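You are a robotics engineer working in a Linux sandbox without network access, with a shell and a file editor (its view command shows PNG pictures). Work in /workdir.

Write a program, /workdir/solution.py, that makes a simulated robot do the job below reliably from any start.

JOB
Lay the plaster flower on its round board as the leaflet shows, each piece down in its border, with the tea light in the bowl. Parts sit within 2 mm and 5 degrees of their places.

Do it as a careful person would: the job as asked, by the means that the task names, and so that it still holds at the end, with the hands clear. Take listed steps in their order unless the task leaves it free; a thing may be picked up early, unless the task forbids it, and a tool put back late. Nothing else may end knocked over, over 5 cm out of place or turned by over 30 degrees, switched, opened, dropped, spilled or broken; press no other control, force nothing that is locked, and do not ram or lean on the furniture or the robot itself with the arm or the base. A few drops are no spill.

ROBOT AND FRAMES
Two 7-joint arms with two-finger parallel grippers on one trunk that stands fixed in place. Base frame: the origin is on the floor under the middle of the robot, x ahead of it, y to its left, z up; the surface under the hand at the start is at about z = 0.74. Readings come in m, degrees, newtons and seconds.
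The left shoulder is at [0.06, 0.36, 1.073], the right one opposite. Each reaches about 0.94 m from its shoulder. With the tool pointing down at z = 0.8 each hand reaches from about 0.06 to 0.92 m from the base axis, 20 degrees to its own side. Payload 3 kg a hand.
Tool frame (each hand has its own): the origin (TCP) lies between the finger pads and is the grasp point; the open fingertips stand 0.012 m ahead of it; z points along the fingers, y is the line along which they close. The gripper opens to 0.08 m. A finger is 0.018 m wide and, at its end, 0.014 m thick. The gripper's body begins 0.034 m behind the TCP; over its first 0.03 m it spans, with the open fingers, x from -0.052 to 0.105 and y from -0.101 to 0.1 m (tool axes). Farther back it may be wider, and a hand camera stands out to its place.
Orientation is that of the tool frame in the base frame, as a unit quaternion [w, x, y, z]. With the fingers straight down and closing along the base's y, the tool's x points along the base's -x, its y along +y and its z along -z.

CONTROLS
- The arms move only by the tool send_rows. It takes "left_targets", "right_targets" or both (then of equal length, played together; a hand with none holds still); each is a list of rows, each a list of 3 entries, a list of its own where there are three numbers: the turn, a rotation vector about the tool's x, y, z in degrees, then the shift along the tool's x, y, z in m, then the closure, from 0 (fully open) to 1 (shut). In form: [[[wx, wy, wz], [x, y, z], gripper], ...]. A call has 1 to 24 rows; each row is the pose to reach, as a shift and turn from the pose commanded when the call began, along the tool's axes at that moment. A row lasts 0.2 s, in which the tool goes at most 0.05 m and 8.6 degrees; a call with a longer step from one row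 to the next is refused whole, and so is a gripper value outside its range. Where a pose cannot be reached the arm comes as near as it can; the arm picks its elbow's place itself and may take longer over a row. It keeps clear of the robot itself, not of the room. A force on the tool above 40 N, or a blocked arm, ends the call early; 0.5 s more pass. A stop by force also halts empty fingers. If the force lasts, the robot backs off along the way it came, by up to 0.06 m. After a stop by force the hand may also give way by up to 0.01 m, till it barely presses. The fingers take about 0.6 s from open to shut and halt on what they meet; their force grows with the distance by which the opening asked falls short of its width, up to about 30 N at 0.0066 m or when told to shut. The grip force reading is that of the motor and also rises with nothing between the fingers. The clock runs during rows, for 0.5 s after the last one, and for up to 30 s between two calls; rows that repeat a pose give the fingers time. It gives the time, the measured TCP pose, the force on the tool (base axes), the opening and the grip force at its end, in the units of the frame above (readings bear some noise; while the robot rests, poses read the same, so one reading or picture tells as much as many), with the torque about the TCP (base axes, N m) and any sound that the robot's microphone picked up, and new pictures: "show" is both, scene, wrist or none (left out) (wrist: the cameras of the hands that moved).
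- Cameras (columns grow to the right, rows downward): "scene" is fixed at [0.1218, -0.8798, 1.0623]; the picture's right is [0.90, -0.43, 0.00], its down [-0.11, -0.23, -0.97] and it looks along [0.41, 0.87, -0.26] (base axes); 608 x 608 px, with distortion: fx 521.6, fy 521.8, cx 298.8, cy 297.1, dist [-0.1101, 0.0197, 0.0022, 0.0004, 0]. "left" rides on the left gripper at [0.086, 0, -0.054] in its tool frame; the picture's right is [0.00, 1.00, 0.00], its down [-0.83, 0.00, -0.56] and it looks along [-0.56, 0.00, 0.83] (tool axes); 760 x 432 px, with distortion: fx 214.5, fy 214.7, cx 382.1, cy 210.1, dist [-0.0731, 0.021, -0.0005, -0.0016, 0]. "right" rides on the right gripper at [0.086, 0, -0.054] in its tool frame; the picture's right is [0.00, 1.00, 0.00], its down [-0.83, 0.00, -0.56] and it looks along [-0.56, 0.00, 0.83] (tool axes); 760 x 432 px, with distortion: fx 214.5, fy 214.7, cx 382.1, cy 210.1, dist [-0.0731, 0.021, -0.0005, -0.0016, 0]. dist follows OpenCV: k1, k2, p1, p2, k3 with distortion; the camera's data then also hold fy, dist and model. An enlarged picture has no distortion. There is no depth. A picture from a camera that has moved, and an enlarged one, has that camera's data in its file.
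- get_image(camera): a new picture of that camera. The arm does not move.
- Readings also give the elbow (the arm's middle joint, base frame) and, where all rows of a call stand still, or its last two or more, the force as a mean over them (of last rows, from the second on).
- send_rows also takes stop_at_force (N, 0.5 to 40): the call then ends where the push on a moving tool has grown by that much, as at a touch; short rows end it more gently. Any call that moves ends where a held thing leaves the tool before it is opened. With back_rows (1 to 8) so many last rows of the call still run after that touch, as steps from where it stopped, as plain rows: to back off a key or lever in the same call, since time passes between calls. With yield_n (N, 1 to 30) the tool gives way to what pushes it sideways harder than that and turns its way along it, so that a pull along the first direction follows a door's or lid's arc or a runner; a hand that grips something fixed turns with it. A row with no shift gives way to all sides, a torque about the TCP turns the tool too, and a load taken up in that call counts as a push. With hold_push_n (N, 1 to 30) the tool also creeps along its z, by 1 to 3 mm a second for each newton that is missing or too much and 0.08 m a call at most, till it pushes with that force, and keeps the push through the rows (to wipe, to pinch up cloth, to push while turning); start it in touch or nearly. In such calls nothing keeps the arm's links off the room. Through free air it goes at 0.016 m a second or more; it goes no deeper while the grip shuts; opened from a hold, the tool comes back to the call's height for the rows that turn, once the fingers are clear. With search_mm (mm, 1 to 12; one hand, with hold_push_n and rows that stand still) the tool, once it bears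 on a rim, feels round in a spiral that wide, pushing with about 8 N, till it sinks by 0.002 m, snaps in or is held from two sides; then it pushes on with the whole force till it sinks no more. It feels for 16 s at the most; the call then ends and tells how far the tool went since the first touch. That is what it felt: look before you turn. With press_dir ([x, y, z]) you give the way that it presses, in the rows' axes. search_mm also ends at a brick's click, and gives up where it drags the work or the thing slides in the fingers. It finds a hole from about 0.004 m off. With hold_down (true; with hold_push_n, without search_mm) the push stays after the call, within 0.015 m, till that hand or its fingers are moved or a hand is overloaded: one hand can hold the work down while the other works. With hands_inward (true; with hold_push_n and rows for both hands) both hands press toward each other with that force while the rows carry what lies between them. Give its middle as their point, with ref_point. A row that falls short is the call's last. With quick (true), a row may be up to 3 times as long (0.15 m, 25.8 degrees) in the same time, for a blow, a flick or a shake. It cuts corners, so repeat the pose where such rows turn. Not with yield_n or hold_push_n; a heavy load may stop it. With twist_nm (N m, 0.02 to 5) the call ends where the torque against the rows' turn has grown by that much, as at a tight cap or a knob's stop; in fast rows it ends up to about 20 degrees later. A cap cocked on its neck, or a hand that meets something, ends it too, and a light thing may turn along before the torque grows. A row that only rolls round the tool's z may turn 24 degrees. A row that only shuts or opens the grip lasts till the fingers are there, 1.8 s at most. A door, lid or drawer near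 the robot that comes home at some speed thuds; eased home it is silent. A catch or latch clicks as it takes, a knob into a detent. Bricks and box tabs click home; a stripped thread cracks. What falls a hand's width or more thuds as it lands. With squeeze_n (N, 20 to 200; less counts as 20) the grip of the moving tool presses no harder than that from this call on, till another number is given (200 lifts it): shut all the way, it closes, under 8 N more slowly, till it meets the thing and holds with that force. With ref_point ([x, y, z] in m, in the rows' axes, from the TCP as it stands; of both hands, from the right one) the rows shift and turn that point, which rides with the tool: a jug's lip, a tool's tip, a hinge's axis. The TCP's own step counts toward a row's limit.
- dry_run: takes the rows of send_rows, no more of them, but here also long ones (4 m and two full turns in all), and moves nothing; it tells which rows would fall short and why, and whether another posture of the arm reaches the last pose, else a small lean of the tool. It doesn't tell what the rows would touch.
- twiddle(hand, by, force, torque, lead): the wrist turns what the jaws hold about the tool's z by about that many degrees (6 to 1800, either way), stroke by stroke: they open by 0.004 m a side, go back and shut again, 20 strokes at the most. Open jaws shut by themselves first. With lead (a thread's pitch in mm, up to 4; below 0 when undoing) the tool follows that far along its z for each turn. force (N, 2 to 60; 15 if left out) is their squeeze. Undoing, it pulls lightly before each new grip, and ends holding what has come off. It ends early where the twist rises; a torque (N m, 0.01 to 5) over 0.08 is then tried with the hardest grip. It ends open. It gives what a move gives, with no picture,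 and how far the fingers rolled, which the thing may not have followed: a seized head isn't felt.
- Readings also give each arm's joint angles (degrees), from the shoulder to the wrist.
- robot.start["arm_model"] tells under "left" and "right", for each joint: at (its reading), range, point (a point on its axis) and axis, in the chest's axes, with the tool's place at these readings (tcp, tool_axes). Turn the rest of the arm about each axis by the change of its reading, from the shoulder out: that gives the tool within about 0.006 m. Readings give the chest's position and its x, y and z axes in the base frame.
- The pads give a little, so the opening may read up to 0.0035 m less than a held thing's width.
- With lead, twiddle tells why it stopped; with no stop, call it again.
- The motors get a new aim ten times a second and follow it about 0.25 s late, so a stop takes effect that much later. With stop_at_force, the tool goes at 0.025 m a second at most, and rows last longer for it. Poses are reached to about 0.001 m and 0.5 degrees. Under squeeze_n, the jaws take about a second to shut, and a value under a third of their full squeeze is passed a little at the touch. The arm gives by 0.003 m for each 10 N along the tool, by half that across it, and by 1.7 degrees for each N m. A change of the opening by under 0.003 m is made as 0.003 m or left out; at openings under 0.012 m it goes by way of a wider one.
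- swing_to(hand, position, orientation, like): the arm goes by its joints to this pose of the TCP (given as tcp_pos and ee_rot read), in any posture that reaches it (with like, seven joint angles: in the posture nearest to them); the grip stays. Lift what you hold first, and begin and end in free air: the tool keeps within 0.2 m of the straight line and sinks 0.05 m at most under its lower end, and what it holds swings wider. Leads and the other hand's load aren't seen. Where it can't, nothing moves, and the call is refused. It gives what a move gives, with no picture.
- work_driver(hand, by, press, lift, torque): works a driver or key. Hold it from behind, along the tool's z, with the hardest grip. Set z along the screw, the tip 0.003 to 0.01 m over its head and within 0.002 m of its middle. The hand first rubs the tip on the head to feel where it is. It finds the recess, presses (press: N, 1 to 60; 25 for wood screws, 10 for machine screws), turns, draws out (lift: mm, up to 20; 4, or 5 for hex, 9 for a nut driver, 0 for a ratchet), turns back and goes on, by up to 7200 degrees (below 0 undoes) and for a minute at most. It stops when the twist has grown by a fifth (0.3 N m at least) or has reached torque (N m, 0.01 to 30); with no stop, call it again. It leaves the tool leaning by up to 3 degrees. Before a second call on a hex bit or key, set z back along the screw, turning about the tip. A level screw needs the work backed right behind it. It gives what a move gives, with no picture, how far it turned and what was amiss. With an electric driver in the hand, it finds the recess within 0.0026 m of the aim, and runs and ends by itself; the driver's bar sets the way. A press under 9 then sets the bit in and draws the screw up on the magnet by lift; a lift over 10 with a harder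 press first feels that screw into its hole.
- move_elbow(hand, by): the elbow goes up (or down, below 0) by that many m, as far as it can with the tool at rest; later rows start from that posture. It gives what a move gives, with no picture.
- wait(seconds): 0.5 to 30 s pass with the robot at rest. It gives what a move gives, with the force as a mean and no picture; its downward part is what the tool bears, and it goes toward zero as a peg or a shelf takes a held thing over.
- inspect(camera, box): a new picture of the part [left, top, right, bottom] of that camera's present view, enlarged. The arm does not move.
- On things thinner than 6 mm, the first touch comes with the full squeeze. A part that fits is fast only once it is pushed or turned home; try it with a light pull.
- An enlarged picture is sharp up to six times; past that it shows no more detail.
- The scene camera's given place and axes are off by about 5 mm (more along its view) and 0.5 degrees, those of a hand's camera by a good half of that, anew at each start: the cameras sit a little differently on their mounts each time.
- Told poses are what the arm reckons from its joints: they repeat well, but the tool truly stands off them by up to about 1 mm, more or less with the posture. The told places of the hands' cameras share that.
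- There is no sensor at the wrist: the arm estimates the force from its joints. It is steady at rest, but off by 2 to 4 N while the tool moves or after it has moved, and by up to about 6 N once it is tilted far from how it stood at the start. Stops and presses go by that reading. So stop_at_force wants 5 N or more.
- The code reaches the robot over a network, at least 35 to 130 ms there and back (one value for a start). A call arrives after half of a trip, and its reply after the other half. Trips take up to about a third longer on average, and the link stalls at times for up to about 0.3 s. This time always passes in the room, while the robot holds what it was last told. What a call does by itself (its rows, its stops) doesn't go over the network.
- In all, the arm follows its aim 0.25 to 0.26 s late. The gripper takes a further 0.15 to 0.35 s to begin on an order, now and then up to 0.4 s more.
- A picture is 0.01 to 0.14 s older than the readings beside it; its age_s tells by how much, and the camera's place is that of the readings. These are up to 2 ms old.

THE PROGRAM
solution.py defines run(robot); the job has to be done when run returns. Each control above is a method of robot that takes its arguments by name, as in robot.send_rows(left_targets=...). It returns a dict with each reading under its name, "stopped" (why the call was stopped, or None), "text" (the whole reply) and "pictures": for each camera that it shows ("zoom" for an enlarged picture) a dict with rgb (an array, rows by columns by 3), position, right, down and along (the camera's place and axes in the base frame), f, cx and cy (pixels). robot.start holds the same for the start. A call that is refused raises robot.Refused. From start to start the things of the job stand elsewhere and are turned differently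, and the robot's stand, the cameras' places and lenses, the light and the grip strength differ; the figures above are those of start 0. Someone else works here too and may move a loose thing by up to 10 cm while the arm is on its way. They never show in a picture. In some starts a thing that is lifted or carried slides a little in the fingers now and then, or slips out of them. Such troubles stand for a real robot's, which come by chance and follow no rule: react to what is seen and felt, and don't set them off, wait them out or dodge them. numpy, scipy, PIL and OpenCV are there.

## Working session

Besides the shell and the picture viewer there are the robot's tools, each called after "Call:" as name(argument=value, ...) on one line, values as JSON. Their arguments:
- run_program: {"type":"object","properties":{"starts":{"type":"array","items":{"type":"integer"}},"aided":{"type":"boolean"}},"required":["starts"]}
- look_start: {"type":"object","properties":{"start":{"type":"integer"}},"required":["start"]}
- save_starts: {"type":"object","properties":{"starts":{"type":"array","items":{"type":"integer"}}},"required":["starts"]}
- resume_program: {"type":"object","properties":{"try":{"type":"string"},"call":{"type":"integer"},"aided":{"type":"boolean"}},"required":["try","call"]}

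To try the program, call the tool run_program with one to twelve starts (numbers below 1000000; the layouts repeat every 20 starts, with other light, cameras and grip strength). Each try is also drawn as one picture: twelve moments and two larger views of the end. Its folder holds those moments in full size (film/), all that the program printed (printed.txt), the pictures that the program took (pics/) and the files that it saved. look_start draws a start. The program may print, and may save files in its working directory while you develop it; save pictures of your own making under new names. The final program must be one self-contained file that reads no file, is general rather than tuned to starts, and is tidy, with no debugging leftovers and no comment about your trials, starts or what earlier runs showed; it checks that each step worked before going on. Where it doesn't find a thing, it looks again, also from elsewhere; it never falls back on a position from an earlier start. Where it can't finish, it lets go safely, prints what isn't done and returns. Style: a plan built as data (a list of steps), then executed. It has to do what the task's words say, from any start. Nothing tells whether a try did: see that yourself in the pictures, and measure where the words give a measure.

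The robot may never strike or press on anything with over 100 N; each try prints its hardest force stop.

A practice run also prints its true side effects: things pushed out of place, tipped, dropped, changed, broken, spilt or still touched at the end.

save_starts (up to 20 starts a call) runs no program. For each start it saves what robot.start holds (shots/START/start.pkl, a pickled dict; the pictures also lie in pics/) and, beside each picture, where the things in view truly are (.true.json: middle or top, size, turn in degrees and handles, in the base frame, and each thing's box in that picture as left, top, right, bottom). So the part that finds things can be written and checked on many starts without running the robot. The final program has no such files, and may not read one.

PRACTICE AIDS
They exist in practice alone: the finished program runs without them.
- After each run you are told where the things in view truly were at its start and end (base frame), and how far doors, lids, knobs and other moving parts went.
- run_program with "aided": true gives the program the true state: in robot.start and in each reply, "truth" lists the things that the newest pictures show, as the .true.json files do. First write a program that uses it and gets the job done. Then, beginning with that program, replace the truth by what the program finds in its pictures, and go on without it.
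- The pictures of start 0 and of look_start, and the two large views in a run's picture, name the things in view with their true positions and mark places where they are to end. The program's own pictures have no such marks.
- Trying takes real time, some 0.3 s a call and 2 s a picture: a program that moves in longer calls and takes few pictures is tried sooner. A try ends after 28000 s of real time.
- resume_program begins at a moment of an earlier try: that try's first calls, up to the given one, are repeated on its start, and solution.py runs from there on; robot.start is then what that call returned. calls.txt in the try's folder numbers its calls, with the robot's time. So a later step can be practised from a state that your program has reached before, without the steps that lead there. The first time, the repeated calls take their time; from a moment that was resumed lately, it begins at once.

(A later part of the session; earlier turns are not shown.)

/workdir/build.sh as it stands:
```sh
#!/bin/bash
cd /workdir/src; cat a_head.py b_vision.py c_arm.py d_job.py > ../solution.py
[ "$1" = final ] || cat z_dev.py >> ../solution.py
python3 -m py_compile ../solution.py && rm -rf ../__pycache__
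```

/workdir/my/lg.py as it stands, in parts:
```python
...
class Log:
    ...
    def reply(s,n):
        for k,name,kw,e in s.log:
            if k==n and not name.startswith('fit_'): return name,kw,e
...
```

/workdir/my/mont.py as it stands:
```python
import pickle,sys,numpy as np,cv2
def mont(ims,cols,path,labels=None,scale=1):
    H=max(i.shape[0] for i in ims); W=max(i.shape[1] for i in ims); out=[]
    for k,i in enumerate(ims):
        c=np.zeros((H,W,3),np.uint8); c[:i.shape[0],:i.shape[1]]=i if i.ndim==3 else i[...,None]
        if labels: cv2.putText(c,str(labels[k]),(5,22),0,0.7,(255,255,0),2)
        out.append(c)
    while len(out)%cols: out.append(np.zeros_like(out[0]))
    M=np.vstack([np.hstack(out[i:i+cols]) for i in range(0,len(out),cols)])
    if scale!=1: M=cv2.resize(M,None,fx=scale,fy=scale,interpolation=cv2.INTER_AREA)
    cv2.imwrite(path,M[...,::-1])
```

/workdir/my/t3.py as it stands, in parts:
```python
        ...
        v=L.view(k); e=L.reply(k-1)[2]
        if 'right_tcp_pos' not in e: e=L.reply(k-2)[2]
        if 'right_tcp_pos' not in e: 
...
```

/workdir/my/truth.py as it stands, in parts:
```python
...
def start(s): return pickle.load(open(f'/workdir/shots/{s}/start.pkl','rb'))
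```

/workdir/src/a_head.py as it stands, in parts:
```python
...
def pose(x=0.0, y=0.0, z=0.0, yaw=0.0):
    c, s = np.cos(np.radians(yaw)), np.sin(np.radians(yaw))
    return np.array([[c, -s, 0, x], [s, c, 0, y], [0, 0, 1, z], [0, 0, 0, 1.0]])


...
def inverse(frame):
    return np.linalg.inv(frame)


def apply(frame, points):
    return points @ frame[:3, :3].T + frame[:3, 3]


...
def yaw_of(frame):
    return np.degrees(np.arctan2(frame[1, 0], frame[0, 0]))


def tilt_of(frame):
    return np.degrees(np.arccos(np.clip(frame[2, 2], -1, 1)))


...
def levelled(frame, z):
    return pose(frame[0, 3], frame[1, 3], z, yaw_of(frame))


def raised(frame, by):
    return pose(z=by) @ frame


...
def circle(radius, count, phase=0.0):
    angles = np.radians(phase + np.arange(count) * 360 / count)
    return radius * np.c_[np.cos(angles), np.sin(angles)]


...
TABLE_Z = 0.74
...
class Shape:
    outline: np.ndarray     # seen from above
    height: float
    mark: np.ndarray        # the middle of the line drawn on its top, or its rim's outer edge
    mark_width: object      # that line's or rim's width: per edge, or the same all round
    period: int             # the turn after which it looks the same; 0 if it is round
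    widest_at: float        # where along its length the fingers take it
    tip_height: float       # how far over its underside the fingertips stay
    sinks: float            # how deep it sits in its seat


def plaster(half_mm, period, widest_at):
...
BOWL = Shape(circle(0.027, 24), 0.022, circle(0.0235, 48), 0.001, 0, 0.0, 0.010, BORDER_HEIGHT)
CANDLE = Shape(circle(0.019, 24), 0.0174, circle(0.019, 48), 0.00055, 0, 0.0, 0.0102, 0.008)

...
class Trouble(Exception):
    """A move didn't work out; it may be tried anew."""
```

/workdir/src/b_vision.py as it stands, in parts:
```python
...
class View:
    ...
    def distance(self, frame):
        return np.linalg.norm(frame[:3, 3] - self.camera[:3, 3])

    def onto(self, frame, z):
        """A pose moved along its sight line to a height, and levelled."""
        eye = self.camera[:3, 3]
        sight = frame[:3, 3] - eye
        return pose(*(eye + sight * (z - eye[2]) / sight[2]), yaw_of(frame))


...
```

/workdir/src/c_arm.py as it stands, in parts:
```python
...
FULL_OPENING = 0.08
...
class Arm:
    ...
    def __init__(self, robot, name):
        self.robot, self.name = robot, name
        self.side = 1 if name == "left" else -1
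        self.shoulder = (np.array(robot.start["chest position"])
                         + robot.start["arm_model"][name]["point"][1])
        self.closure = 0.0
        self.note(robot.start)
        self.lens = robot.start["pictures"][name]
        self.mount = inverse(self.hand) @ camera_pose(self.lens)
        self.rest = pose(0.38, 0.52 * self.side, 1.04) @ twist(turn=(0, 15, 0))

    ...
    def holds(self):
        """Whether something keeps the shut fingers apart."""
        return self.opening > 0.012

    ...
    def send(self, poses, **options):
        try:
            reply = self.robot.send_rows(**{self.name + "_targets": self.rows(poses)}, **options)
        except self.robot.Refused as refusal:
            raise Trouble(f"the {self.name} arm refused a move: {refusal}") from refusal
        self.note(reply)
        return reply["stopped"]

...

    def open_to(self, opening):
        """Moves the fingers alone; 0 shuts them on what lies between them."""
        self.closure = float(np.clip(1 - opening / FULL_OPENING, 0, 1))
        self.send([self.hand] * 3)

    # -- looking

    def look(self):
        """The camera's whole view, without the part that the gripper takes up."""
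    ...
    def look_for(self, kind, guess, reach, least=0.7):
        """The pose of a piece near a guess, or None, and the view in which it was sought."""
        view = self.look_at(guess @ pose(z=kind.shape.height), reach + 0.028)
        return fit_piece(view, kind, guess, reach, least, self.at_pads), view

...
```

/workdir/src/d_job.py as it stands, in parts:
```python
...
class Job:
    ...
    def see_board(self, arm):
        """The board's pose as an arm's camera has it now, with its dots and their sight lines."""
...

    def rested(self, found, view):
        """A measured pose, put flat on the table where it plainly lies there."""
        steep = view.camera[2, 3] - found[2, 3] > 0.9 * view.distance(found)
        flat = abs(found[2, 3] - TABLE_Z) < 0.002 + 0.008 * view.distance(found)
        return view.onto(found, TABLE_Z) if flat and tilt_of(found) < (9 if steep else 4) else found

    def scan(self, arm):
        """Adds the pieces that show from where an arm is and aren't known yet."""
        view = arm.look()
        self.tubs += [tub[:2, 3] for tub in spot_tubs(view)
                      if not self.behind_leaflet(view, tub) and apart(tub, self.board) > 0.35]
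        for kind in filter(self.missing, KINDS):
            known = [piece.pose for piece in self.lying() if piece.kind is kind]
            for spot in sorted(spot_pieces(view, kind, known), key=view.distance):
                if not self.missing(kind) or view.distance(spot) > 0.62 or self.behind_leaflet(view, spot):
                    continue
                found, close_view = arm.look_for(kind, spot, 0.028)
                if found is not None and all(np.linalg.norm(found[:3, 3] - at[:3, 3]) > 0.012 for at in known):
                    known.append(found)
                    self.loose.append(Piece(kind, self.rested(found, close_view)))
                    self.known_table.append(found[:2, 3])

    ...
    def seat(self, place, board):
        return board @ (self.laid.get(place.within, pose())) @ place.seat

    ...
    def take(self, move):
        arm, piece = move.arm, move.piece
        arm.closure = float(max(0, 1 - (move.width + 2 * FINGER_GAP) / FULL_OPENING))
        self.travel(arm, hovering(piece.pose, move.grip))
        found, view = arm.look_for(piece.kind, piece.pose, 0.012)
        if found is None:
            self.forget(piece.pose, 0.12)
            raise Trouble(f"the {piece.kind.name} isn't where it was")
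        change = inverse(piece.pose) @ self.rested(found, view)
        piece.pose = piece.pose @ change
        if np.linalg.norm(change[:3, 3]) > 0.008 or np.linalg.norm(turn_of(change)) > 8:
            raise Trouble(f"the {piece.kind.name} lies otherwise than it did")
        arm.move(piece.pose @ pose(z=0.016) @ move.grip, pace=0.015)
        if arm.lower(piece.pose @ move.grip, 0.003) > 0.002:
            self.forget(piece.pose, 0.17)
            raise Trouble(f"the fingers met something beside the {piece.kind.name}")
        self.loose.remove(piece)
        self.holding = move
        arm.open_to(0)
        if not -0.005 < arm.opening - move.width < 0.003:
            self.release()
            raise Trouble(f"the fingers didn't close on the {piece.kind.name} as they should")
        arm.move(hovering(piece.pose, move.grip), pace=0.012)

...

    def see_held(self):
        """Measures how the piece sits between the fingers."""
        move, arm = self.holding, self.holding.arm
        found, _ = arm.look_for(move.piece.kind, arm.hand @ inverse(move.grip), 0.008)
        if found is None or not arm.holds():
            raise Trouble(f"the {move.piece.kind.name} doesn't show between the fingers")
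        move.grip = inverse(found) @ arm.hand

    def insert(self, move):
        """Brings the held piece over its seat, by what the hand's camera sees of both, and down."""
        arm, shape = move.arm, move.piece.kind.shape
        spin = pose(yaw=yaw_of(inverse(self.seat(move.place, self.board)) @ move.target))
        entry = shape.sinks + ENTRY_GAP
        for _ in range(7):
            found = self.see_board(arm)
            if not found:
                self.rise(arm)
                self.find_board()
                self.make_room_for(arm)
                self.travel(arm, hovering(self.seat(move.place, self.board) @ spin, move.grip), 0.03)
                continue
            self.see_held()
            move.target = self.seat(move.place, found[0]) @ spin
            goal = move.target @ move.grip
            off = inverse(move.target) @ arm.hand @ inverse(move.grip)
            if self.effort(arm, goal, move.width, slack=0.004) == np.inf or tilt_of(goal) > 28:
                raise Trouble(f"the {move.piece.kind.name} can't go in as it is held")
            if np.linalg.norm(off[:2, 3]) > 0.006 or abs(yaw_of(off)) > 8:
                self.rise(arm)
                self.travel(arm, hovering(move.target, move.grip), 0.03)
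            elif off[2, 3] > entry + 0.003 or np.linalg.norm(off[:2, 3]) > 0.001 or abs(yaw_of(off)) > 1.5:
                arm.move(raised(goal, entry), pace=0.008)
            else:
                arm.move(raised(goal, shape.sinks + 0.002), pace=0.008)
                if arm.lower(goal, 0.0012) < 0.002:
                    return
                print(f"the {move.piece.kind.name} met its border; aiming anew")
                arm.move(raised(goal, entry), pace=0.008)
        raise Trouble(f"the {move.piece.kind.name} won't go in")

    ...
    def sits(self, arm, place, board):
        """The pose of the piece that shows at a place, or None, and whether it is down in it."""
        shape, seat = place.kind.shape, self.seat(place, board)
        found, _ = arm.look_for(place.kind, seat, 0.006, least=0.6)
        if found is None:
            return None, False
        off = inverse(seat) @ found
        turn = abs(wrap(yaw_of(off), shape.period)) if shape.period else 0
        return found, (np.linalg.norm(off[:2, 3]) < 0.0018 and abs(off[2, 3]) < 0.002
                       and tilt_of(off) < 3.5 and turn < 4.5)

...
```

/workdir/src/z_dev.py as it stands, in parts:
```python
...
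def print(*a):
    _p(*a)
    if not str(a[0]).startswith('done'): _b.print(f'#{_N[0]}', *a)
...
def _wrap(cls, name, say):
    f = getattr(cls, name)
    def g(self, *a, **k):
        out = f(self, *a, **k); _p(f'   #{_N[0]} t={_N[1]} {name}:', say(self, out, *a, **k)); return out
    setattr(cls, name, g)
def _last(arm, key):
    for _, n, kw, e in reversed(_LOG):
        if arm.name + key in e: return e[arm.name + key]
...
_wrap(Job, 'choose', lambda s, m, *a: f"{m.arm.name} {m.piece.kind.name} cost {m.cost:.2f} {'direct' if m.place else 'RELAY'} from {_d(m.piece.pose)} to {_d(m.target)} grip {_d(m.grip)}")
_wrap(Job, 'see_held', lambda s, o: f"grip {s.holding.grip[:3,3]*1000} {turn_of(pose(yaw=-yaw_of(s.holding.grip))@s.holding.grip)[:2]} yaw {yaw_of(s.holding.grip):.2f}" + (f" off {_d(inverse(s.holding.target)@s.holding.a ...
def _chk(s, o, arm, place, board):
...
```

Call:
run_program(starts=[28,30,57,32,33,34])

```text
start 28: the program ran to its end; ended at 1015 s after 707 calls; force stops 0; side effects: none; picture: runs/009_start28/film.png
truly, at the start (base frame, m): flower board middle [0.525, -0.05, 0.749], turned -90.0 degrees; pink plaster petal middle [0.425, 0.145, 0.749], turned 23.0 degrees; orange plaster petal middle [0.616, -0.308, 0.749], turned 35.0 degrees; pink plaster petal middle [0.371, 0.354, 0.749], turned 9.0 degrees; orange plaster petal middle [0.395, -0.309, 0.749], turned -31.0 degrees; pink plaster petal middle [0.516, 0.158, 0.749], turned -34.0 degrees; orange plaster petal middle [0.397, -0.235, 0.749], turned -170.0 degrees; green plaster leaf middle [0.54, -0.277, 0.749], turned 178.0 degrees; yellow plaster leaf middle [0.502, 0.415, 0.749], turned -115.0 degrees; green plaster leaf middle [0.399, -0.383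, 0.749], turned -30.0 degrees; yellow plaster leaf middle [0.582, 0.243, 0.749], turned 123.0 degrees; green plaster leaf middle [0.508, -0.5, 0.749], turned -132.0 degrees; yellow plaster leaf middle [0.515, 0.333, 0.749], turned -15.0 degrees; lamp bowl middle [0.602, 0.323, 0.751], turned 114.0 degrees; tea light middle [0.723, -0.419, 0.749], turned 159.0 degrees; leaflet middle [0.818, 0.015, 0.873], turned -95.0 degrees
truly, at the end (base frame, m): flower board middle [0.525, -0.05, 0.749], turned -90.0 degrees; pink plaster petal middle [0.463, -0.015, 0.761], turned 150.0 degrees; orange plaster petal middle [0.525, 0.02, 0.761], turned 90.0 degrees; pink plaster petal middle [0.586, -0.015, 0.761], turned 30.0 degrees; orange plaster petal middle [0.586, -0.085, 0.761], turned -30.0 degrees; pink plaster petal middle [0.525, -0.12, 0.761], turned -90.0 degrees; orange plaster petal middle [0.464, -0.086, 0.761], turned -150.0 degrees; green plaster leaf middle [0.58, 0.044, 0.761], turned -120.0 degrees; yellow plaster leaf middle [0.634, -0.05, 0.761], turned -180.0 degrees; green plaster leaf middle [0.414, -0.05, 0.761], turned 0.0 degrees; yellow plaster leaf middle [0.47, -0.145, 0.761], turned 60.0 degrees; green plaster leaf middle [0.58, -0.146, 0.761], turned -60.0 degrees; yellow plaster leaf middle [0.47, 0.046, 0.761], turned -60.0 degrees; lamp bowl middle [0.524, -0.05, 0.763], turned 104.0 degrees; tea light middle [0.523, -0.05, 0.775], turned -110.0 degrees
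#344 the tea light met its border; aiming anew
#349 the tea light met its border; aiming anew
#357 the tea light met its border; aiming anew
#361 trying again: the tea light won't go in
#374 trying again: the tea light lies otherwise than it did
#389 the tea light met its border; aiming anew
#394 the tea light met its border; aiming anew
#399 the tea light met its border; aiming anew
#404 the tea light met its border; aiming anew
#409 the tea light met its border; aiming anew
#414 the tea light met its border; aiming anew
#415 trying again: the tea light won't go in
#440 the tea light met its border; aiming anew
#445 the tea light met its border; aiming anew
#450 the tea light met its border; aiming anew
#455 the tea light met its border; aiming anew
#460 the tea light met its border; aiming anew
#465 the tea light met its border; aiming anew
#466 trying again: the tea light won't go in
#491 the tea light met its border; aiming anew
#496 the tea light met its border; aiming anew
#501 the tea light met its border; aiming anew
#506 the tea light met its border; aiming anew
#511 the tea light met its border; aiming anew
#516 the tea light met its border; aiming anew
#517 trying again: the tea light won't go in
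#542 the tea light met its border; aiming anew
#547 the tea light met its border; aiming anew
#552 the tea light met its border; aiming anew
#557 the tea light met its border; aiming anew
#562 the tea light met its border; aiming anew
#567 the tea light met its border; aiming anew
#568 trying again: the tea light won't go in
#593 the tea light met its border; aiming anew
#598 the tea light met its border; aiming anew
#603 the tea light met its border; aiming anew
#608 the tea light met its border; aiming anew
#613 the tea light met its border; aiming anew
#617 trying again: the tea light won't go in
#642 the tea light met its border; aiming anew
#650 the tea light met its border; aiming anew
#653 trying again: the tea light doesn't show between the fingers
#683 trying again: the tea light isn't down in its place
#706 trying again: the tea light isn't down in its place
#707 not done: put the tea light in the bowl

start 30: the program ran to its end; ended at 752 s after 493 calls; force stops 0; side effects: none; picture: runs/009_start30/film.png
truly, at the start (base frame, m): flower board middle [0.422, 0.036, 0.749], turned -89.0 degrees; pink plaster petal middle [0.273, 0.403, 0.749], turned -13.0 degrees; orange plaster petal middle [0.475, -0.173, 0.749], turned -30.0 degrees; pink plaster petal middle [0.234, 0.01, 0.749], turned -91.0 degrees; orange plaster petal middle [0.314, -0.24, 0.749], turned -5.0 degrees; pink plaster petal middle [0.276, 0.231, 0.749], turned -4.0 degrees; orange plaster petal middle [0.344, -0.456, 0.749], turned -91.0 degrees; green plaster leaf middle [0.297, -0.38, 0.749], turned -46.0 degrees; yellow plaster leaf middle [0.607, 0.294, 0.749], turned -61.0 degrees; green plaster leaf middle [0.301, -0.163, 0.749], turned -26.0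 degrees; yellow plaster leaf middle [0.648, 0.381, 0.749], turned -147.0 degrees; green plaster leaf middle [0.542, -0.242, 0.749], turned -170.0 degrees; yellow plaster leaf middle [0.513, 0.26, 0.749], turned 174.0 degrees; lamp bowl middle [0.488, 0.479, 0.751], turned 51.0 degrees; tea light middle [0.429, -0.286, 0.749], turned -160.0 degrees; leaflet middle [0.714, 0.032, 0.873], turned -90.0 degrees
truly, at the end (base frame, m): flower board middle [0.422, 0.036, 0.749], turned -89.0 degrees; pink plaster petal middle [0.424, -0.035, 0.761], turned -89.0 degrees; orange plaster petal middle [0.484, 0.001, 0.761], turned -29.0 degrees; pink plaster petal middle [0.36, 0.07, 0.761], turned 151.0 degrees; orange plaster petal middle [0.421, 0.107, 0.761], turned 91.0 degrees; pink plaster petal middle [0.482, 0.072, 0.761], turned 31.0 degrees; orange plaster petal middle [0.361, -0.002, 0.761], turned -149.0 degrees; green plaster leaf middle [0.311, 0.034, 0.761], turned 1.0 degrees; yellow plaster leaf middle [0.369, -0.06, 0.761], turned -119.0 degrees; green plaster leaf middle [0.479, -0.058, 0.761], turned -59.0 degrees; yellow plaster leaf middle [0.531, 0.038, 0.761], turned -179.0 degrees; green plaster leaf middle [0.474, 0.132, 0.761], turned -119.0 degrees; yellow plaster leaf middle [0.365, 0.131, 0.761], turned 121.0 degrees; lamp bowl middle [0.422, 0.036, 0.763], turned 6.0 degrees; tea light middle [0.423, -0.179, 0.749], turned 169.0 degrees
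#171 trying again: the right arm fell short
#363 the tea light met its border; aiming anew
#368 the tea light met its border; aiming anew
#373 the tea light met its border; aiming anew
#378 the tea light met its border; aiming anew
#383 the tea light met its border; aiming anew
#384 trying again: the tea light won't go in
#409 the tea light met its border; aiming anew
#414 the tea light met its border; aiming anew
#422 the tea light met its border; aiming anew
#425 trying again: the tea light can't go in as it is held
#438 trying again: the tea light lies otherwise than it did
#448 trying again: the tea light can't go in as it is held
#460 trying again: the tea light lies otherwise than it did
#473 trying again: the tea light can't go in as it is held
#483 trying again: no hand can get at the tea light
#486 trying again: no hand can get at the tea light
#489 trying again: no hand can get at the tea light
#492 trying again: no hand can get at the tea light
#493 not done: put the tea light in the bowl

start 57: the program ran to its end; ended at 1014 s after 702 calls; force stops 0; side effects: none; picture: runs/009_start57/film.png
truly, at the start (base frame, m): flower board middle [0.644, 0.048, 0.749], turned -91.0 degrees; pink plaster petal middle [0.525, 0.255, 0.749], turned 4.0 degrees; orange plaster petal middle [0.542, -0.272, 0.749], turned 172.0 degrees; pink plaster petal middle [0.653, 0.264, 0.749], turned -129.0 degrees; orange plaster petal middle [0.452, -0.215, 0.749], turned -16.0 degrees; pink plaster petal middle [0.755, 0.264, 0.749], turned 100.0 degrees; orange plaster petal middle [0.626, -0.435, 0.749], turned -90.0 degrees; green plaster leaf middle [0.866, -0.235, 0.749], turned -129.0 degrees; yellow plaster leaf middle [0.548,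 0.338, 0.749], turned 85.0 degrees; green plaster leaf middle [0.455, -0.377, 0.749], turned -110.0 degrees; yellow plaster leaf middle [0.804, 0.365, 0.749], turned 63.0 degrees; green plaster leaf middle [0.722, -0.221, 0.749], turned -174.0 degrees; yellow plaster leaf middle [0.56, 0.439, 0.749], turned 6.0 degrees; lamp bowl middle [0.671, 0.492, 0.751], turned -118.0 degrees; tea light middle [0.702, -0.335, 0.749], turned -84.0 degrees
truly, at the end (base frame, m): flower board middle [0.644, 0.048, 0.749], turned -91.0 degrees; pink plaster petal middle [0.705, 0.082, 0.761], turned 29.0 degrees; orange plaster petal middle [0.582, 0.013, 0.761], turned -151.0 degrees; pink plaster petal middle [0.643, -0.023, 0.761], turned -91.0 degrees; orange plaster petal middle [0.645, 0.118, 0.761], turned 89.0 degrees; pink plaster petal middle [0.583, 0.085, 0.761], turned 149.0 degrees; orange plaster petal middle [0.705, 0.01, 0.761], turned -31.0 degrees; green plaster leaf middle [0.701, 0.142, 0.761], turned -122.0 degrees; yellow plaster leaf middle [0.587, -0.046, 0.761], turned 59.0 degrees; green plaster leaf middle [0.697, -0.049, 0.761], turned -62.0 degrees; yellow plaster leaf middle [0.753, 0.045, 0.761], turned -2.0 degrees; green plaster leaf middle [0.533, 0.05, 0.761], turned 179.0 degrees; yellow plaster leaf middle [0.591, 0.145, 0.761], turned -62.0 degrees; lamp bowl middle [0.644, 0.047, 0.763], turned -174.0 degrees; tea light middle [0.473, -0.083, 0.749], turned 5.0 degrees
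#159 trying again: the orange petal isn't where it was
#380 the tea light met its border; aiming anew
#385 the tea light met its border; aiming anew
#393 the tea light met its border; aiming anew
#396 trying again: the tea light doesn't show between the fingers
#421 the tea light met its border; aiming anew
#426 the tea light met its border; aiming anew
#434 the tea light met its border; aiming anew
#442 the tea light met its border; aiming anew
#443 trying again: the tea light won't go in
#468 the tea light met its border; aiming anew
#476 the tea light met its border; aiming anew
#481 the tea light met its border; aiming anew
#486 the tea light met its border; aiming anew
#491 the tea light met its border; aiming anew
#492 trying again: the tea light won't go in
#517 the tea light met its border; aiming anew
#522 the tea light met its border; aiming anew
#527 the tea light met its border; aiming anew
#535 the tea light met its border; aiming anew
#540 the tea light met its border; aiming anew
#541 trying again: the tea light won't go in
#566 the tea light met its border; aiming anew
#571 the tea light met its border; aiming anew
#576 the tea light met its border; aiming anew
#581 the tea light met its border; aiming anew
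#586 the tea light met its border; aiming anew
#591 the tea light met its border; aiming anew
#592 trying again: the tea light won't go in
#617 the tea light met its border; aiming anew
#620 trying again: the tea light doesn't show between the fingers
#630 trying again: no hand can get at the tea light
#648 the tea light met its border; aiming anew
#653 the tea light met its border; aiming anew
#658 the tea light met its border; aiming anew
#663 the tea light met its border; aiming anew
#671 the tea light met its border; aiming anew
#672 trying again: the tea light won't go in
#690 trying again: no hand can get at the tea light
#701 trying again: no hand can get at the tea light
#702 not done: put the tea light in the bowl

start 32: the program ran to its end; ended at 510 s after 365 calls; force stops 0; side effects: none; picture: runs/009_start32/film.png
truly, at the start (base frame, m): flower board middle [0.503, -0.156, 0.749], turned -89.0 degrees; pink plaster petal middle [0.481, 0.238, 0.749], turned 166.0 degrees; orange plaster petal middle [0.576, -0.373, 0.749], turned -145.0 degrees; pink plaster petal middle [0.61, 0.108, 0.749], turned -179.0 degrees; orange plaster petal middle [0.356, -0.372, 0.749], turned -11.0 degrees; pink plaster petal middle [0.518, 0.083, 0.749], turned -142.0 degrees; orange plaster petal middle [0.721, -0.467, 0.749], turned -83.0 degrees; green plaster leaf middle [0.474, -0.382, 0.749], turned 179.0 degrees; yellow plaster leaf middle [0.587, 0.263, 0.749], turned -76.0 degrees; green plaster leaf middle [0.713, -0.342, 0.749], turned -38.0 degrees; yellow plaster leaf middle [0.587, 0.18, 0.749], turned 18.0 degrees; green plaster leaf middle [0.626, -0.463, 0.749], turned 145.0 degrees; yellow plaster leaf middle [0.716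, 0.118, 0.749], turned 79.0 degrees; lamp bowl middle [0.395, 0.09, 0.751], turned 16.0 degrees; tea light middle [0.466, -0.46, 0.749], turned 157.0 degrees; leaflet middle [0.875, -0.168, 0.873], turned -84.0 degrees
truly, at the end (base frame, m): flower board middle [0.503, -0.156, 0.749], turned -89.0 degrees; pink plaster petal middle [0.564, -0.119, 0.761], turned 31.0 degrees; orange plaster petal middle [0.443, -0.193, 0.761], turned -148.0 degrees; pink plaster petal middle [0.441, -0.122, 0.761], turned 151.0 degrees; orange plaster petal middle [0.501, -0.086, 0.761], turned 92.0 degrees; pink plaster petal middle [0.504, -0.227, 0.761], turned -89.0 degrees; orange plaster petal middle [0.566, -0.19, 0.761], turned -29.0 degrees; green plaster leaf middle [0.556, -0.06, 0.761], turned -119.0 degrees; yellow plaster leaf middle [0.446, -0.061, 0.761], turned -59.0 degrees; green plaster leaf middle [0.561, -0.251, 0.761], turned -59.0 degrees; yellow plaster leaf middle [0.613, -0.154, 0.761], turned 1.0 degrees; green plaster leaf middle [0.393, -0.159, 0.761], turned -179.0 degrees; yellow plaster leaf middle [0.45, -0.252, 0.761], turned 61.0 degrees; lamp bowl middle [0.503, -0.157, 0.763], turned -27.0 degrees; tea light middle [0.503, -0.157, 0.775], turned -156.0 degrees
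#365 the flower is laid

start 33: the program ran to its end; ended at 543 s after 365 calls; force stops 0; side effects: none; picture: runs/009_start33/film.png
truly, at the start (base frame, m): flower board middle [0.434, -0.083, 0.749], turned 4.0 degrees; pink plaster petal middle [0.307, 0.163, 0.749], turned 130.0 degrees; orange plaster petal middle [0.723, -0.407, 0.749], turned -25.0 degrees; pink plaster petal middle [0.522, 0.352, 0.749], turned 133.0 degrees; orange plaster petal middle [0.339, -0.387, 0.749], turned -123.0 degrees; pink plaster petal middle [0.543, 0.16, 0.749], turned -48.0 degrees; orange plaster petal middle [0.568, -0.448, 0.749], turned -177.0 degrees; green plaster leaf middle [0.309, -0.289, 0.749], turned 93.0 degrees; yellow plaster leaf middle [0.393, 0.119, 0.749], turned 19.0 degrees; green plaster leaf middle [0.499, -0.376, 0.749], turned -139.0 degrees; yellow plaster leaf middle [0.322, 0.317, 0.749], turned 49.0 degrees; green plaster leaf middle [0.568, -0.317, 0.749], turned -90.0 degrees; yellow plaster leaf middle [0.459, 0.242, 0.749], turned -166.0 degrees; lamp bowl middle [0.708, 0.379, 0.751], turned -169.0 degrees; tea light middle [0.385, -0.295, 0.749], turned -98.0 degrees; leaflet middle [0.763, 0.029, 0.873], turned -100.0 degrees
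truly, at the end (base frame, m): flower board middle [0.434, -0.083, 0.749], turned 4.0 degrees; pink plaster petal middle [0.395, -0.024, 0.761], turned 124.0 degrees; orange plaster petal middle [0.465, -0.019, 0.761], turned 64.0 degrees; pink plaster petal middle [0.505, -0.078, 0.761], turned 4.0 degrees; orange plaster petal middle [0.473, -0.142, 0.761], turned -56.0 degrees; pink plaster petal middle [0.404, -0.146, 0.761], turned -116.0 degrees; orange plaster petal middle [0.363, -0.087, 0.761], turned -176.0 degrees; green plaster leaf middle [0.441, -0.193, 0.761], turned 94.0 degrees; yellow plaster leaf middle [0.342, -0.144, 0.761], turned 34.0 degrees; green plaster leaf middle [0.525, -0.021, 0.761], turned -146.0 degrees; yellow plaster leaf middle [0.427, 0.028, 0.761], turned 94.0 degrees; green plaster leaf middle [0.336, -0.034, 0.761], turned -26.0 degrees; yellow plaster leaf middle [0.533, -0.131, 0.761], turned 153.0 degrees; lamp bowl middle [0.435, -0.083, 0.763], turned 149.0 degrees; tea light middle [0.434, -0.083, 0.775], turned -94.0 degrees
#197 trying again: the green leaf isn't where it was
#365 the flower is laid

start 34: the program ran to its end; ended at 175 s after 299 calls; force stops 0; side effects: none; picture: runs/009_start34/film.png
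truly, at the start (base frame, m): flower board middle [0.454, 0.055, 0.749], turned -91.0 degrees; pink plaster petal middle [0.357, 0.267, 0.749], turned 12.0 degrees; orange plaster petal middle [0.392, -0.379, 0.749], turned -106.0 degrees; pink plaster petal middle [0.6, 0.289, 0.749], turned -8.0 degrees; orange plaster petal middle [0.605, -0.156, 0.749], turned 124.0 degrees; pink plaster petal middle [0.447, 0.443, 0.749], turned -82.0 degrees; orange plaster petal middle [0.409, -0.161, 0.749], turned -93.0 degrees; green plaster leaf middle [0.534, -0.32, 0.749], turned -61.0 degrees; yellow plaster leaf middle [0.353, 0.475, 0.749], turned 66.0 degrees; green plaster leaf middle [0.527, -0.204, 0.749], turned -58.0 degrees; yellow plaster leaf middle [0.514, 0.261, 0.749], turned -20.0 degrees; green plaster leaf middle [0.633, -0.237, 0.749], turned -151.0 degrees; yellow plaster leaf middle [0.593, 0.401, 0.749], turned 170.0 degrees; lamp bowl middle [0.321, 0.376, 0.751], turned -176.0 degrees; tea light middle [0.33, -0.176, 0.749], turned 109.0 degrees; leaflet middle [0.817, 0.137, 0.873], turned -82.0 degrees
truly, at the end (base frame, m): flower board middle [0.454, 0.055, 0.749], turned -91.0 degrees; pink plaster petal middle [0.357, 0.267, 0.749], turned 12.0 degrees; orange plaster petal middle [0.392, -0.379, 0.749], turned -106.0 degrees; pink plaster petal middle [0.6, 0.289, 0.749], turned -8.0 degrees; orange plaster petal middle [0.605, -0.156, 0.749], turned 124.0 degrees; pink plaster petal middle [0.447, 0.443, 0.749], turned -82.0 degrees; orange plaster petal middle [0.409, -0.161, 0.749], turned -93.0 degrees; green plaster leaf middle [0.534, -0.32, 0.749], turned -61.0 degrees; yellow plaster leaf middle [0.353, 0.475, 0.749],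 turned 66.0 degrees; green plaster leaf middle [0.527, -0.204, 0.749], turned -58.0 degrees; yellow plaster leaf middle [0.514, 0.261, 0.749], turned -20.0 degrees; green plaster leaf middle [0.633, -0.237, 0.749], turned -151.0 degrees; yellow plaster leaf middle [0.593, 0.401, 0.749], turned 170.0 degrees; lamp bowl middle [0.297, 0.324, 0.751], turned -178.0 degrees; tea light middle [0.33, -0.176, 0.749], turned 109.0 degrees
#53 trying again: the lamp bowl isn't where it was
#82 trying again: no hand can get at the lamp bowl
#109 trying again: no hand can get at the lamp bowl
#136 trying again: no hand can get at the lamp bowl
#163 trying again: no hand can get at the lamp bowl
#190 trying again: no hand can get at the lamp bowl
#217 trying again: no hand can get at the lamp bowl
#244 trying again: no hand can get at the lamp bowl
#271 trying again: no hand can get at the lamp bowl
#298 trying again: no hand can get at the lamp bowl
#299 not done: set the bowl in the middle; lay the pink petals; lay the orange petals; lay the green leaves; lay the yellow leaves; put the tea light in the bowl
```

```bash
cd /workdir && cat > my/ed.py <<'E'
def sub(p,pairs):
    p='/workdir/src/'+p; s=open(p).read()
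    for a,b in pairs:
        assert s.count(a)==1,(p,a,s.count(a))
        s=s.replace(a,b)
    open(p,'w').write(s)
E
python3 - <<'E'
import sys; sys.path.insert(0,'my')
from ed import sub
sub('a_head.py',[
("""    sinks: float            # how deep it sits in its seat
""","""    sinks: float            # how deep it sits in its seat
    squeeze: float = 200    # the hardest grip that it bears, in newtons
"""),
("""CANDLE = Shape(circle(0.019, 24), 0.0174, circle(0.019, 48), 0.00055, 0, 0.0, 0.0102, 0.008)""",
"""CANDLE = Shape(circle(0.019, 24), 0.0174, circle(0.019, 48), 0.00055, 0, 0.0, 0.0102, 0.008,
               squeeze=20)""")])
sub('b_vision.py',[
("""    def onto(self, frame, z):
        \"\"\"A pose moved along its sight line to a height, and levelled.\"\"\"
        eye = self.camera[:3, 3]
        sight = frame[:3, 3] - eye
        return pose(*(eye + sight * (z - eye[2]) / sight[2]), yaw_of(frame))
""","""    def slid(self, piece, shape, by):
        \"\"\"A piece's pose, moved along the sight line to its top until it has risen by so much.\"\"\"
        sight = apply(piece, np.array([0, 0, shape.height])) - self.camera[:3, 3]
        return pose(*sight * by / sight[2]) @ piece
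"""),
])
sub('c_arm.py',[
("""    def open_to(self, opening):
        \"\"\"Moves the fingers alone; 0 shuts them on what lies between them.\"\"\"
        self.closure = float(np.clip(1 - opening / FULL_OPENING, 0, 1))
        self.send([self.hand] * 3)
""","""    def open_to(self, opening):
        self.closure = float(np.clip(1 - opening / FULL_OPENING, 0, 1))
        self.send([self.hand] * 3)

    def shut_on(self, shape):
        self.closure = 1.0
        self.send([self.hand] * 3, squeeze_n=shape.squeeze)
"""),
])
sub('d_job.py',[
("""    def rested(self, found, view):
        \"\"\"A measured pose, put flat on the table where it plainly lies there.\"\"\"
        steep = view.camera[2, 3] - found[2, 3] > 0.9 * view.distance(found)
        flat = abs(found[2, 3] - TABLE_Z) < 0.002 + 0.008 * view.distance(found)
        return view.onto(found, TABLE_Z) if flat and tilt_of(found) < (9 if steep else 4) else found
""","""    def rested(self, found, shape, view):
        \"\"\"A measured pose, put flat on the table if it is too low to lie on anything else.\"\"\"
        height = found[2, 3] - TABLE_Z
        if height > 0.002 + 0.008 * view.distance(found):
            return found
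        return levelled(view.slid(found, shape, -height), TABLE_Z)
"""),
("self.rested(found, close_view)","self.rested(found, kind.shape, close_view)"),
("self.rested(found, view)","self.rested(found, piece.kind.shape, view)"),
("""        self.holding = move
        arm.open_to(0)
""","""        self.holding = move
        arm.shut_on(piece.kind.shape)
"""),
("""    def see_held(self):
        \"\"\"Measures how the piece sits between the fingers.\"\"\"
        move, arm = self.holding, self.holding.arm
        found, _ = arm.look_for(move.piece.kind, arm.hand @ inverse(move.grip), 0.008)
        if found is None or not arm.holds():
            raise Trouble(f"the {move.piece.kind.name} doesn't show between the fingers")
        move.grip = inverse(found) @ arm.hand
""","""    def see_held(self, higher):
        \"\"\"Measures how the piece sits in the fingers, taking it to be so much higher than it looks.\"\"\"
        move, arm = self.holding, self.holding.arm
        found, view = arm.look_for(move.piece.kind, arm.hand @ inverse(move.grip), 0.008)
        if found is None or not arm.holds():
            raise Trouble(f"the {move.piece.kind.name} doesn't show between the fingers")
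        move.grip = inverse(view.slid(found, move.piece.kind.shape, higher)) @ arm.hand
"""),
("""        \"\"\"Brings the held piece over its seat, by what the hand's camera sees of both, and down.\"\"\"
""","""        \"\"\"Brings the held piece over its seat, by what the hand's camera sees of both, and down.

        The camera is least sure of the piece's distance, so that is varied after repeated misses.
        \"\"\"
"""),
("""        for _ in range(7):
            found = self.see_board(arm)
""","""        doubts = [0, 0, 0.0012, -0.0012, 0.0024]
        for _ in range(16):
            found = self.see_board(arm)
"""),
("            self.see_held()\n","            self.see_held(doubts[0])\n"),
("""                arm.move(raised(goal, entry), pace=0.008)
        raise Trouble""","""                arm.move(raised(goal, entry), pace=0.008)
                doubts.pop(0)
                if not doubts:
                    break
        raise Trouble"""),
("""        found, _ = arm.look_for(place.kind, seat, 0.006, least=0.6)
        if found is None:
            return None, False
""","""        found, view = arm.look_for(place.kind, seat, 0.006, least=0.6)
        if found is None:
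            return None, False
        found = view.slid(found, shape, max(0, seat[2, 3] - found[2, 3]))
"""),
("""            arm.open_to(0)
            if arm.holds():""","""            arm.shut_on(self.holding.piece.kind.shape)
            if arm.holds():"""),
])
sub('z_dev.py',[
("""_wrap(Job, 'see_held', lambda s, o: f""","""_wrap(Arm, 'shut_on', lambda s, o, w: f"-> {s.opening*1000:.1f} force {_last(s,'_gripper_force')}")
_wrap(Job, 'see_held', lambda s, o, h: f"""),
])
E
grep -n "\.onto" src/*.py; ./build.sh; sed -n '/done: find the pieces/,$p' runs/009_start34/dev.txt | head -24 | cut -c1-330; echo; grep -B8 -A12 "arm fell short" runs/009_start30/dev.txt | cut -c1-250
```

```text
done: find the pieces
   #51 dry: every row is in reach
   #51 t=72.3 choose: left lamp bowl cost 0.78 direct from [320.17 375.87 740.  ] yaw 0.00 tilt 0.00 to [454.28  54.83 752.  ] yaw -60.56 tilt 0.00 grip [ 0.  0. 22.] yaw -30.00 tilt 0.00
   #53 t=76.7 look_for: lamp bowl None
trying again: the lamp bowl isn't where it was
   #56 t=79.1 look_for: lamp bowl [296.57 324.87 740.59] yaw -0.00 tilt 0.41
   #57 t=79.1 look_for: pink petal [361.8  267.78 738.84] yaw 12.12 tilt 0.49
   #58 t=79.1 look_for: yellow leaf [353.43 476.39 738.81] yaw 65.89 tilt 0.68
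   #58 t=79.1 scan: left 14 loose, tubs []
   #59 dry: left hand would fall short: row 3, 5 (row 3: joint 4 at its end (1 is at the shoulder); short by 0.033 m and 10.0 degrees; another posture of the arm reaches the last pose)
   #60 dry: left hand would fall short: row 3, 5 (row 3: joint 4 at its end (1 is at the shoulder); short by 0.033 m and 5.0 degrees; another posture of the arm reaches the last pose)
   #61 dry: left hand would fall short: row 3, 5 (row 3: joint 4 at its end (1 is at the shoulder); short by 0.032 m and 15.0 degrees; another posture of the arm reaches the last pose)
   #62 dry: left hand would fall short: row 3, 5 (row 3: joint 4 at its end (1 is at the shoulder); short by 0.033 m and 1.0 degrees; another posture of the arm reaches the last pose)
   #63 dry: left hand would fall short: row 3, 5 (row 3: joint 4 at its end (1 is at the shoulder); short by 0.033 m and 10.0 degrees; another posture of the arm reaches the last pose)
   #64 dry: left hand would fall short: row 3, 5 (row 3: joint 4 at its end (1 is at the shoulder); short by 0.032 m and 19.0 degrees; another posture of the arm reaches the last pose)
   #65 dry: left hand would fall short: row 3, 5 (row 3: joint 4 at its end (1 is at the shoulder); short by 0.033 m and 5.0 degrees; another posture of the arm reaches the last pose)
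   #66 dry: left hand would fall short: row 3, 5 (row 3: joint 4 at its end (1 is at the shoulder); short by 0.031 m and 4.0 degrees; another posture of the arm reaches the last pose)
   #67 dry: left hand would fall short: row 3, 5 (row 3: joint 4 at its end (1 is at the shoulder); short by 0.034 m and 11.0 degrees; another posture of the arm reaches the last pose)
   #68 dry: left hand would fall short: row 3, 5 (row 3: joint 4 at its end (1 is at the shoulder); short by 0.034 m and 6.0 degrees; another posture of the arm reaches the last pose)
   #69 dry: left hand would fall short: row 3, 5 (row 3: joint 4 at its end (1 is at the shoulder); short by 0.034 m and 11.0 degrees; another posture of the arm reaches the last pose)
   #70 dry: left hand would fall short: row 3, 5 (row 3: joint 4 at its end (1 is at the shoulder); short by 0.034 m and 6.0 degrees; another posture of the arm reaches the last pose)
   #71 dry: left hand would fall short: row 3, 5 (row 3: joint 4 at its end (1 is at the shoulder); short by 0.034 m and 11.0 degrees; another posture of the arm reaches the last pose)
   #72 dry: left hand would fall short: row 3, 5 (row 3: joint 4 at its end (1 is at the shoulder); short by 0.033 m and 15.0 degrees; another posture of the arm reaches the last pose)
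   #73 dry: left hand would fall short: row 3, 5 (row 3: joint 4 at its end (1 is at the shoulder); short by 0.034 m and 11.0 degrees; another posture of the arm reaches the last pose)

   #161 t=223.6 look_for: orange petal [487.28   0.02 762.32] yaw -28.74 tilt 0.28
   #161 t=223.6 see_held: grip [ 1.89 -0.06 19.98] [0.1  0.24] yaw -179.86 off [-0.28 -0.02 10.39] yaw -0.06 tilt 0.29
   #163 t=228.0 lower: left -0.10 mm force [-0.8, 2.8, 2.0] joints [19.1, 34.4, 18.8, 122.7, -24.8, 26.2, -94.3]
   #164 t=229.6 open_to: 47.0 -> 46.7 force 0.0
   #166 t=231.6 see_board: [420.66  36.28 752.18] yaw 1.40 tilt 0.09 n=26
   #167 t=231.6 look_for: orange petal [487.63  -0.59 751.98] yaw -28.42 tilt 0.05
   #167 t=231.6 sits: CHECK orange petal True [ 0.45 -0.3  -0.15] yaw 0.18 tilt 0.04
   #169 t=233.8 choose: right orange petal cost 1.02 direct from [ 318.95 -238.63  740.  ] yaw -4.55 tilt 0.00 to [418.81 112.25 752.  ] yaw 91.40 tilt 0.00 grip [ 2.  0. 20.] yaw 0.00 tilt 0.00
trying again: the right arm fell short
   #172 t=240.3 choose: right orange petal cost 1.02 direct from [ 318.95 -238.63  740.  ] yaw -4.55 tilt 0.00 to [418.81 112.25 752.  ] yaw 91.40 tilt 0.00 grip [ 2.  0. 20.] yaw 0.00 tilt 0.00
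   #174 t=245.1 look_for: orange petal [ 319.12 -239.98  740.11] yaw -4.59 tilt 0.16
   #176 t=249.1 lower: left 0.00 mm force [2.0, 1.2, -0.9] joints [107.6, 35.6, -57.6, 161.6, 94.7, 29.5, -35.3]
   #177 t=251.2 open_to: 0.0 -> 36.8 force 32.2
   #180 t=257.6 see_board: [420.81  36.06 751.96] yaw 1.30 tilt 0.07 n=18
   #181 t=257.6 look_for: orange petal [419.65 113.97 784.35] yaw 95.43 tilt 3.18
   #181 t=257.6 see_held: grip [ 1.8   0.18 20.58] [0.07 3.02] yaw -4.29 off [ 1.69 -0.89 32.35] yaw 4.03 tilt 3.18
   #183 t=259.9 see_board: [421.08  35.91 751.81] yaw 1.35 tilt 0.16 n=16
   #184 t=259.9 look_for: orange petal [418.97 111.42 761.71] yaw 91.72 tilt 0.11
   #184 t=259.9 see_held: grip [ 1.8   0.15 20.59] [0.08 3.05] yaw -4.31 off [-0.62  0.13  9.82] yaw 0.42 tilt 0.12
   #186 t=264.3 lower: left 0.68 mm force [2.1, 1.4, -1.1] joints [97.8, 51.0, -45.8, 110.2, 50.1, 44.8, -64.2]
   #187 t=265.9 open_to: 47.0 -> 46.7 force 0.1
```

```bash
cd /workdir && grep -E "choose: .*pink|dry: .*short" runs/009_start30/dev.txt | cut -c1-260 | head -30; python3 - <<'E'
import sys; sys.path.insert(0,'my')
from lg import *
L=Log('009_start30')
m=L.start['arm_model']['left']
for k in m: print(k, np.array(m[k]).round(4).tolist())
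for n in (169,170,171,172,173):
    name,kw,e=L.reply(n); print(n,name,len(kw.get('right_targets',[])),e.get('right_joint angles'),e.get('right_tcp_pos'),e.get('right_elbow'),e['text'][:300])
E
```

```text
   #84 t=106.5 choose: left pink petal cost 1.15 direct from [278.93 230.34 740.  ] yaw -4.40 tilt 0.00 to [486.42  75.57 752.  ] yaw 31.03 tilt 0.00 grip [ 2.  0. 20.] yaw 0.00 tilt 0.00
   #104 dry: left hand would fall short: row 3, 5 (row 3: joint 4 at its end (1 is at the shoulder); short by 0.024 m and 3.0 degrees; another posture of the arm reaches the last pose)
   #105 t=136.6 choose: left pink petal cost 2.32 direct from [276.55 401.85 740.  ] yaw -12.65 tilt 0.00 to [422.74 -39.87 752.  ] yaw -88.91 tilt 0.00 grip [ 2.56  0.   21.14] yaw 0.00 tilt 8.00
   #126 t=167.9 choose: left pink petal cost 1.37 direct from [232.75   5.53 740.  ] yaw -91.44 tilt 0.00 to [355.1  73.4 752. ] yaw 151.12 tilt 0.00 grip [ 2.  0. 20.] yaw 0.00 tilt 0.00
   #254 dry: right hand would fall short: row 3, 5 (row 3: joint 4 at its end (1 is at the shoulder); short by 0.006 m and 1.0 degrees; another posture of the arm reaches the last pose)
   #255 dry: right hand would fall short: row 3, 5 (row 3: joint 4 at its end (1 is at the shoulder); short by 0.006 m and 1.0 degrees; another posture of the arm reaches the last pose)
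at [15.09, -3.74, 7.48, 129.81, 0.59, 54.03, 22.21]
range [[-164.0, 164.0], [-99.0, 99.0], [-164.0, 164.0], [6.0, 174.0], [-164.0, 164.0], [-33.0, 179.0], [-209.0, 119.0]]
point [[0.06, 0.36, 0.0], [0.06, 0.36, 0.0], [0.0401, 0.3654, 0.3153], [0.1161, 0.3338, 0.3207], [0.448, 0.1973, 0.1611], [0.448, 0.1973, 0.1611], [0.5293, 0.1642, 0.0539]]
axis [[0.0, 0.0, -1.0], [0.2604, 0.9655, 0.0], [0.0631, -0.017, -0.9979], [0.3836, 0.9235, 0.0085], [-0.7481, 0.3053, 0.5891], [0.378, 0.9258, 0.0002], [0.0019, -0.001, 1.0]]Traceback (most recent call last):
  File "<stdin>", line 5, in <module>
numpy._core._exceptions._UFuncOutputCastingError: Cannot cast ufunc 'multiply' output from dtype('float64') to dtype('bool') with casting rule 'same_kind'
```

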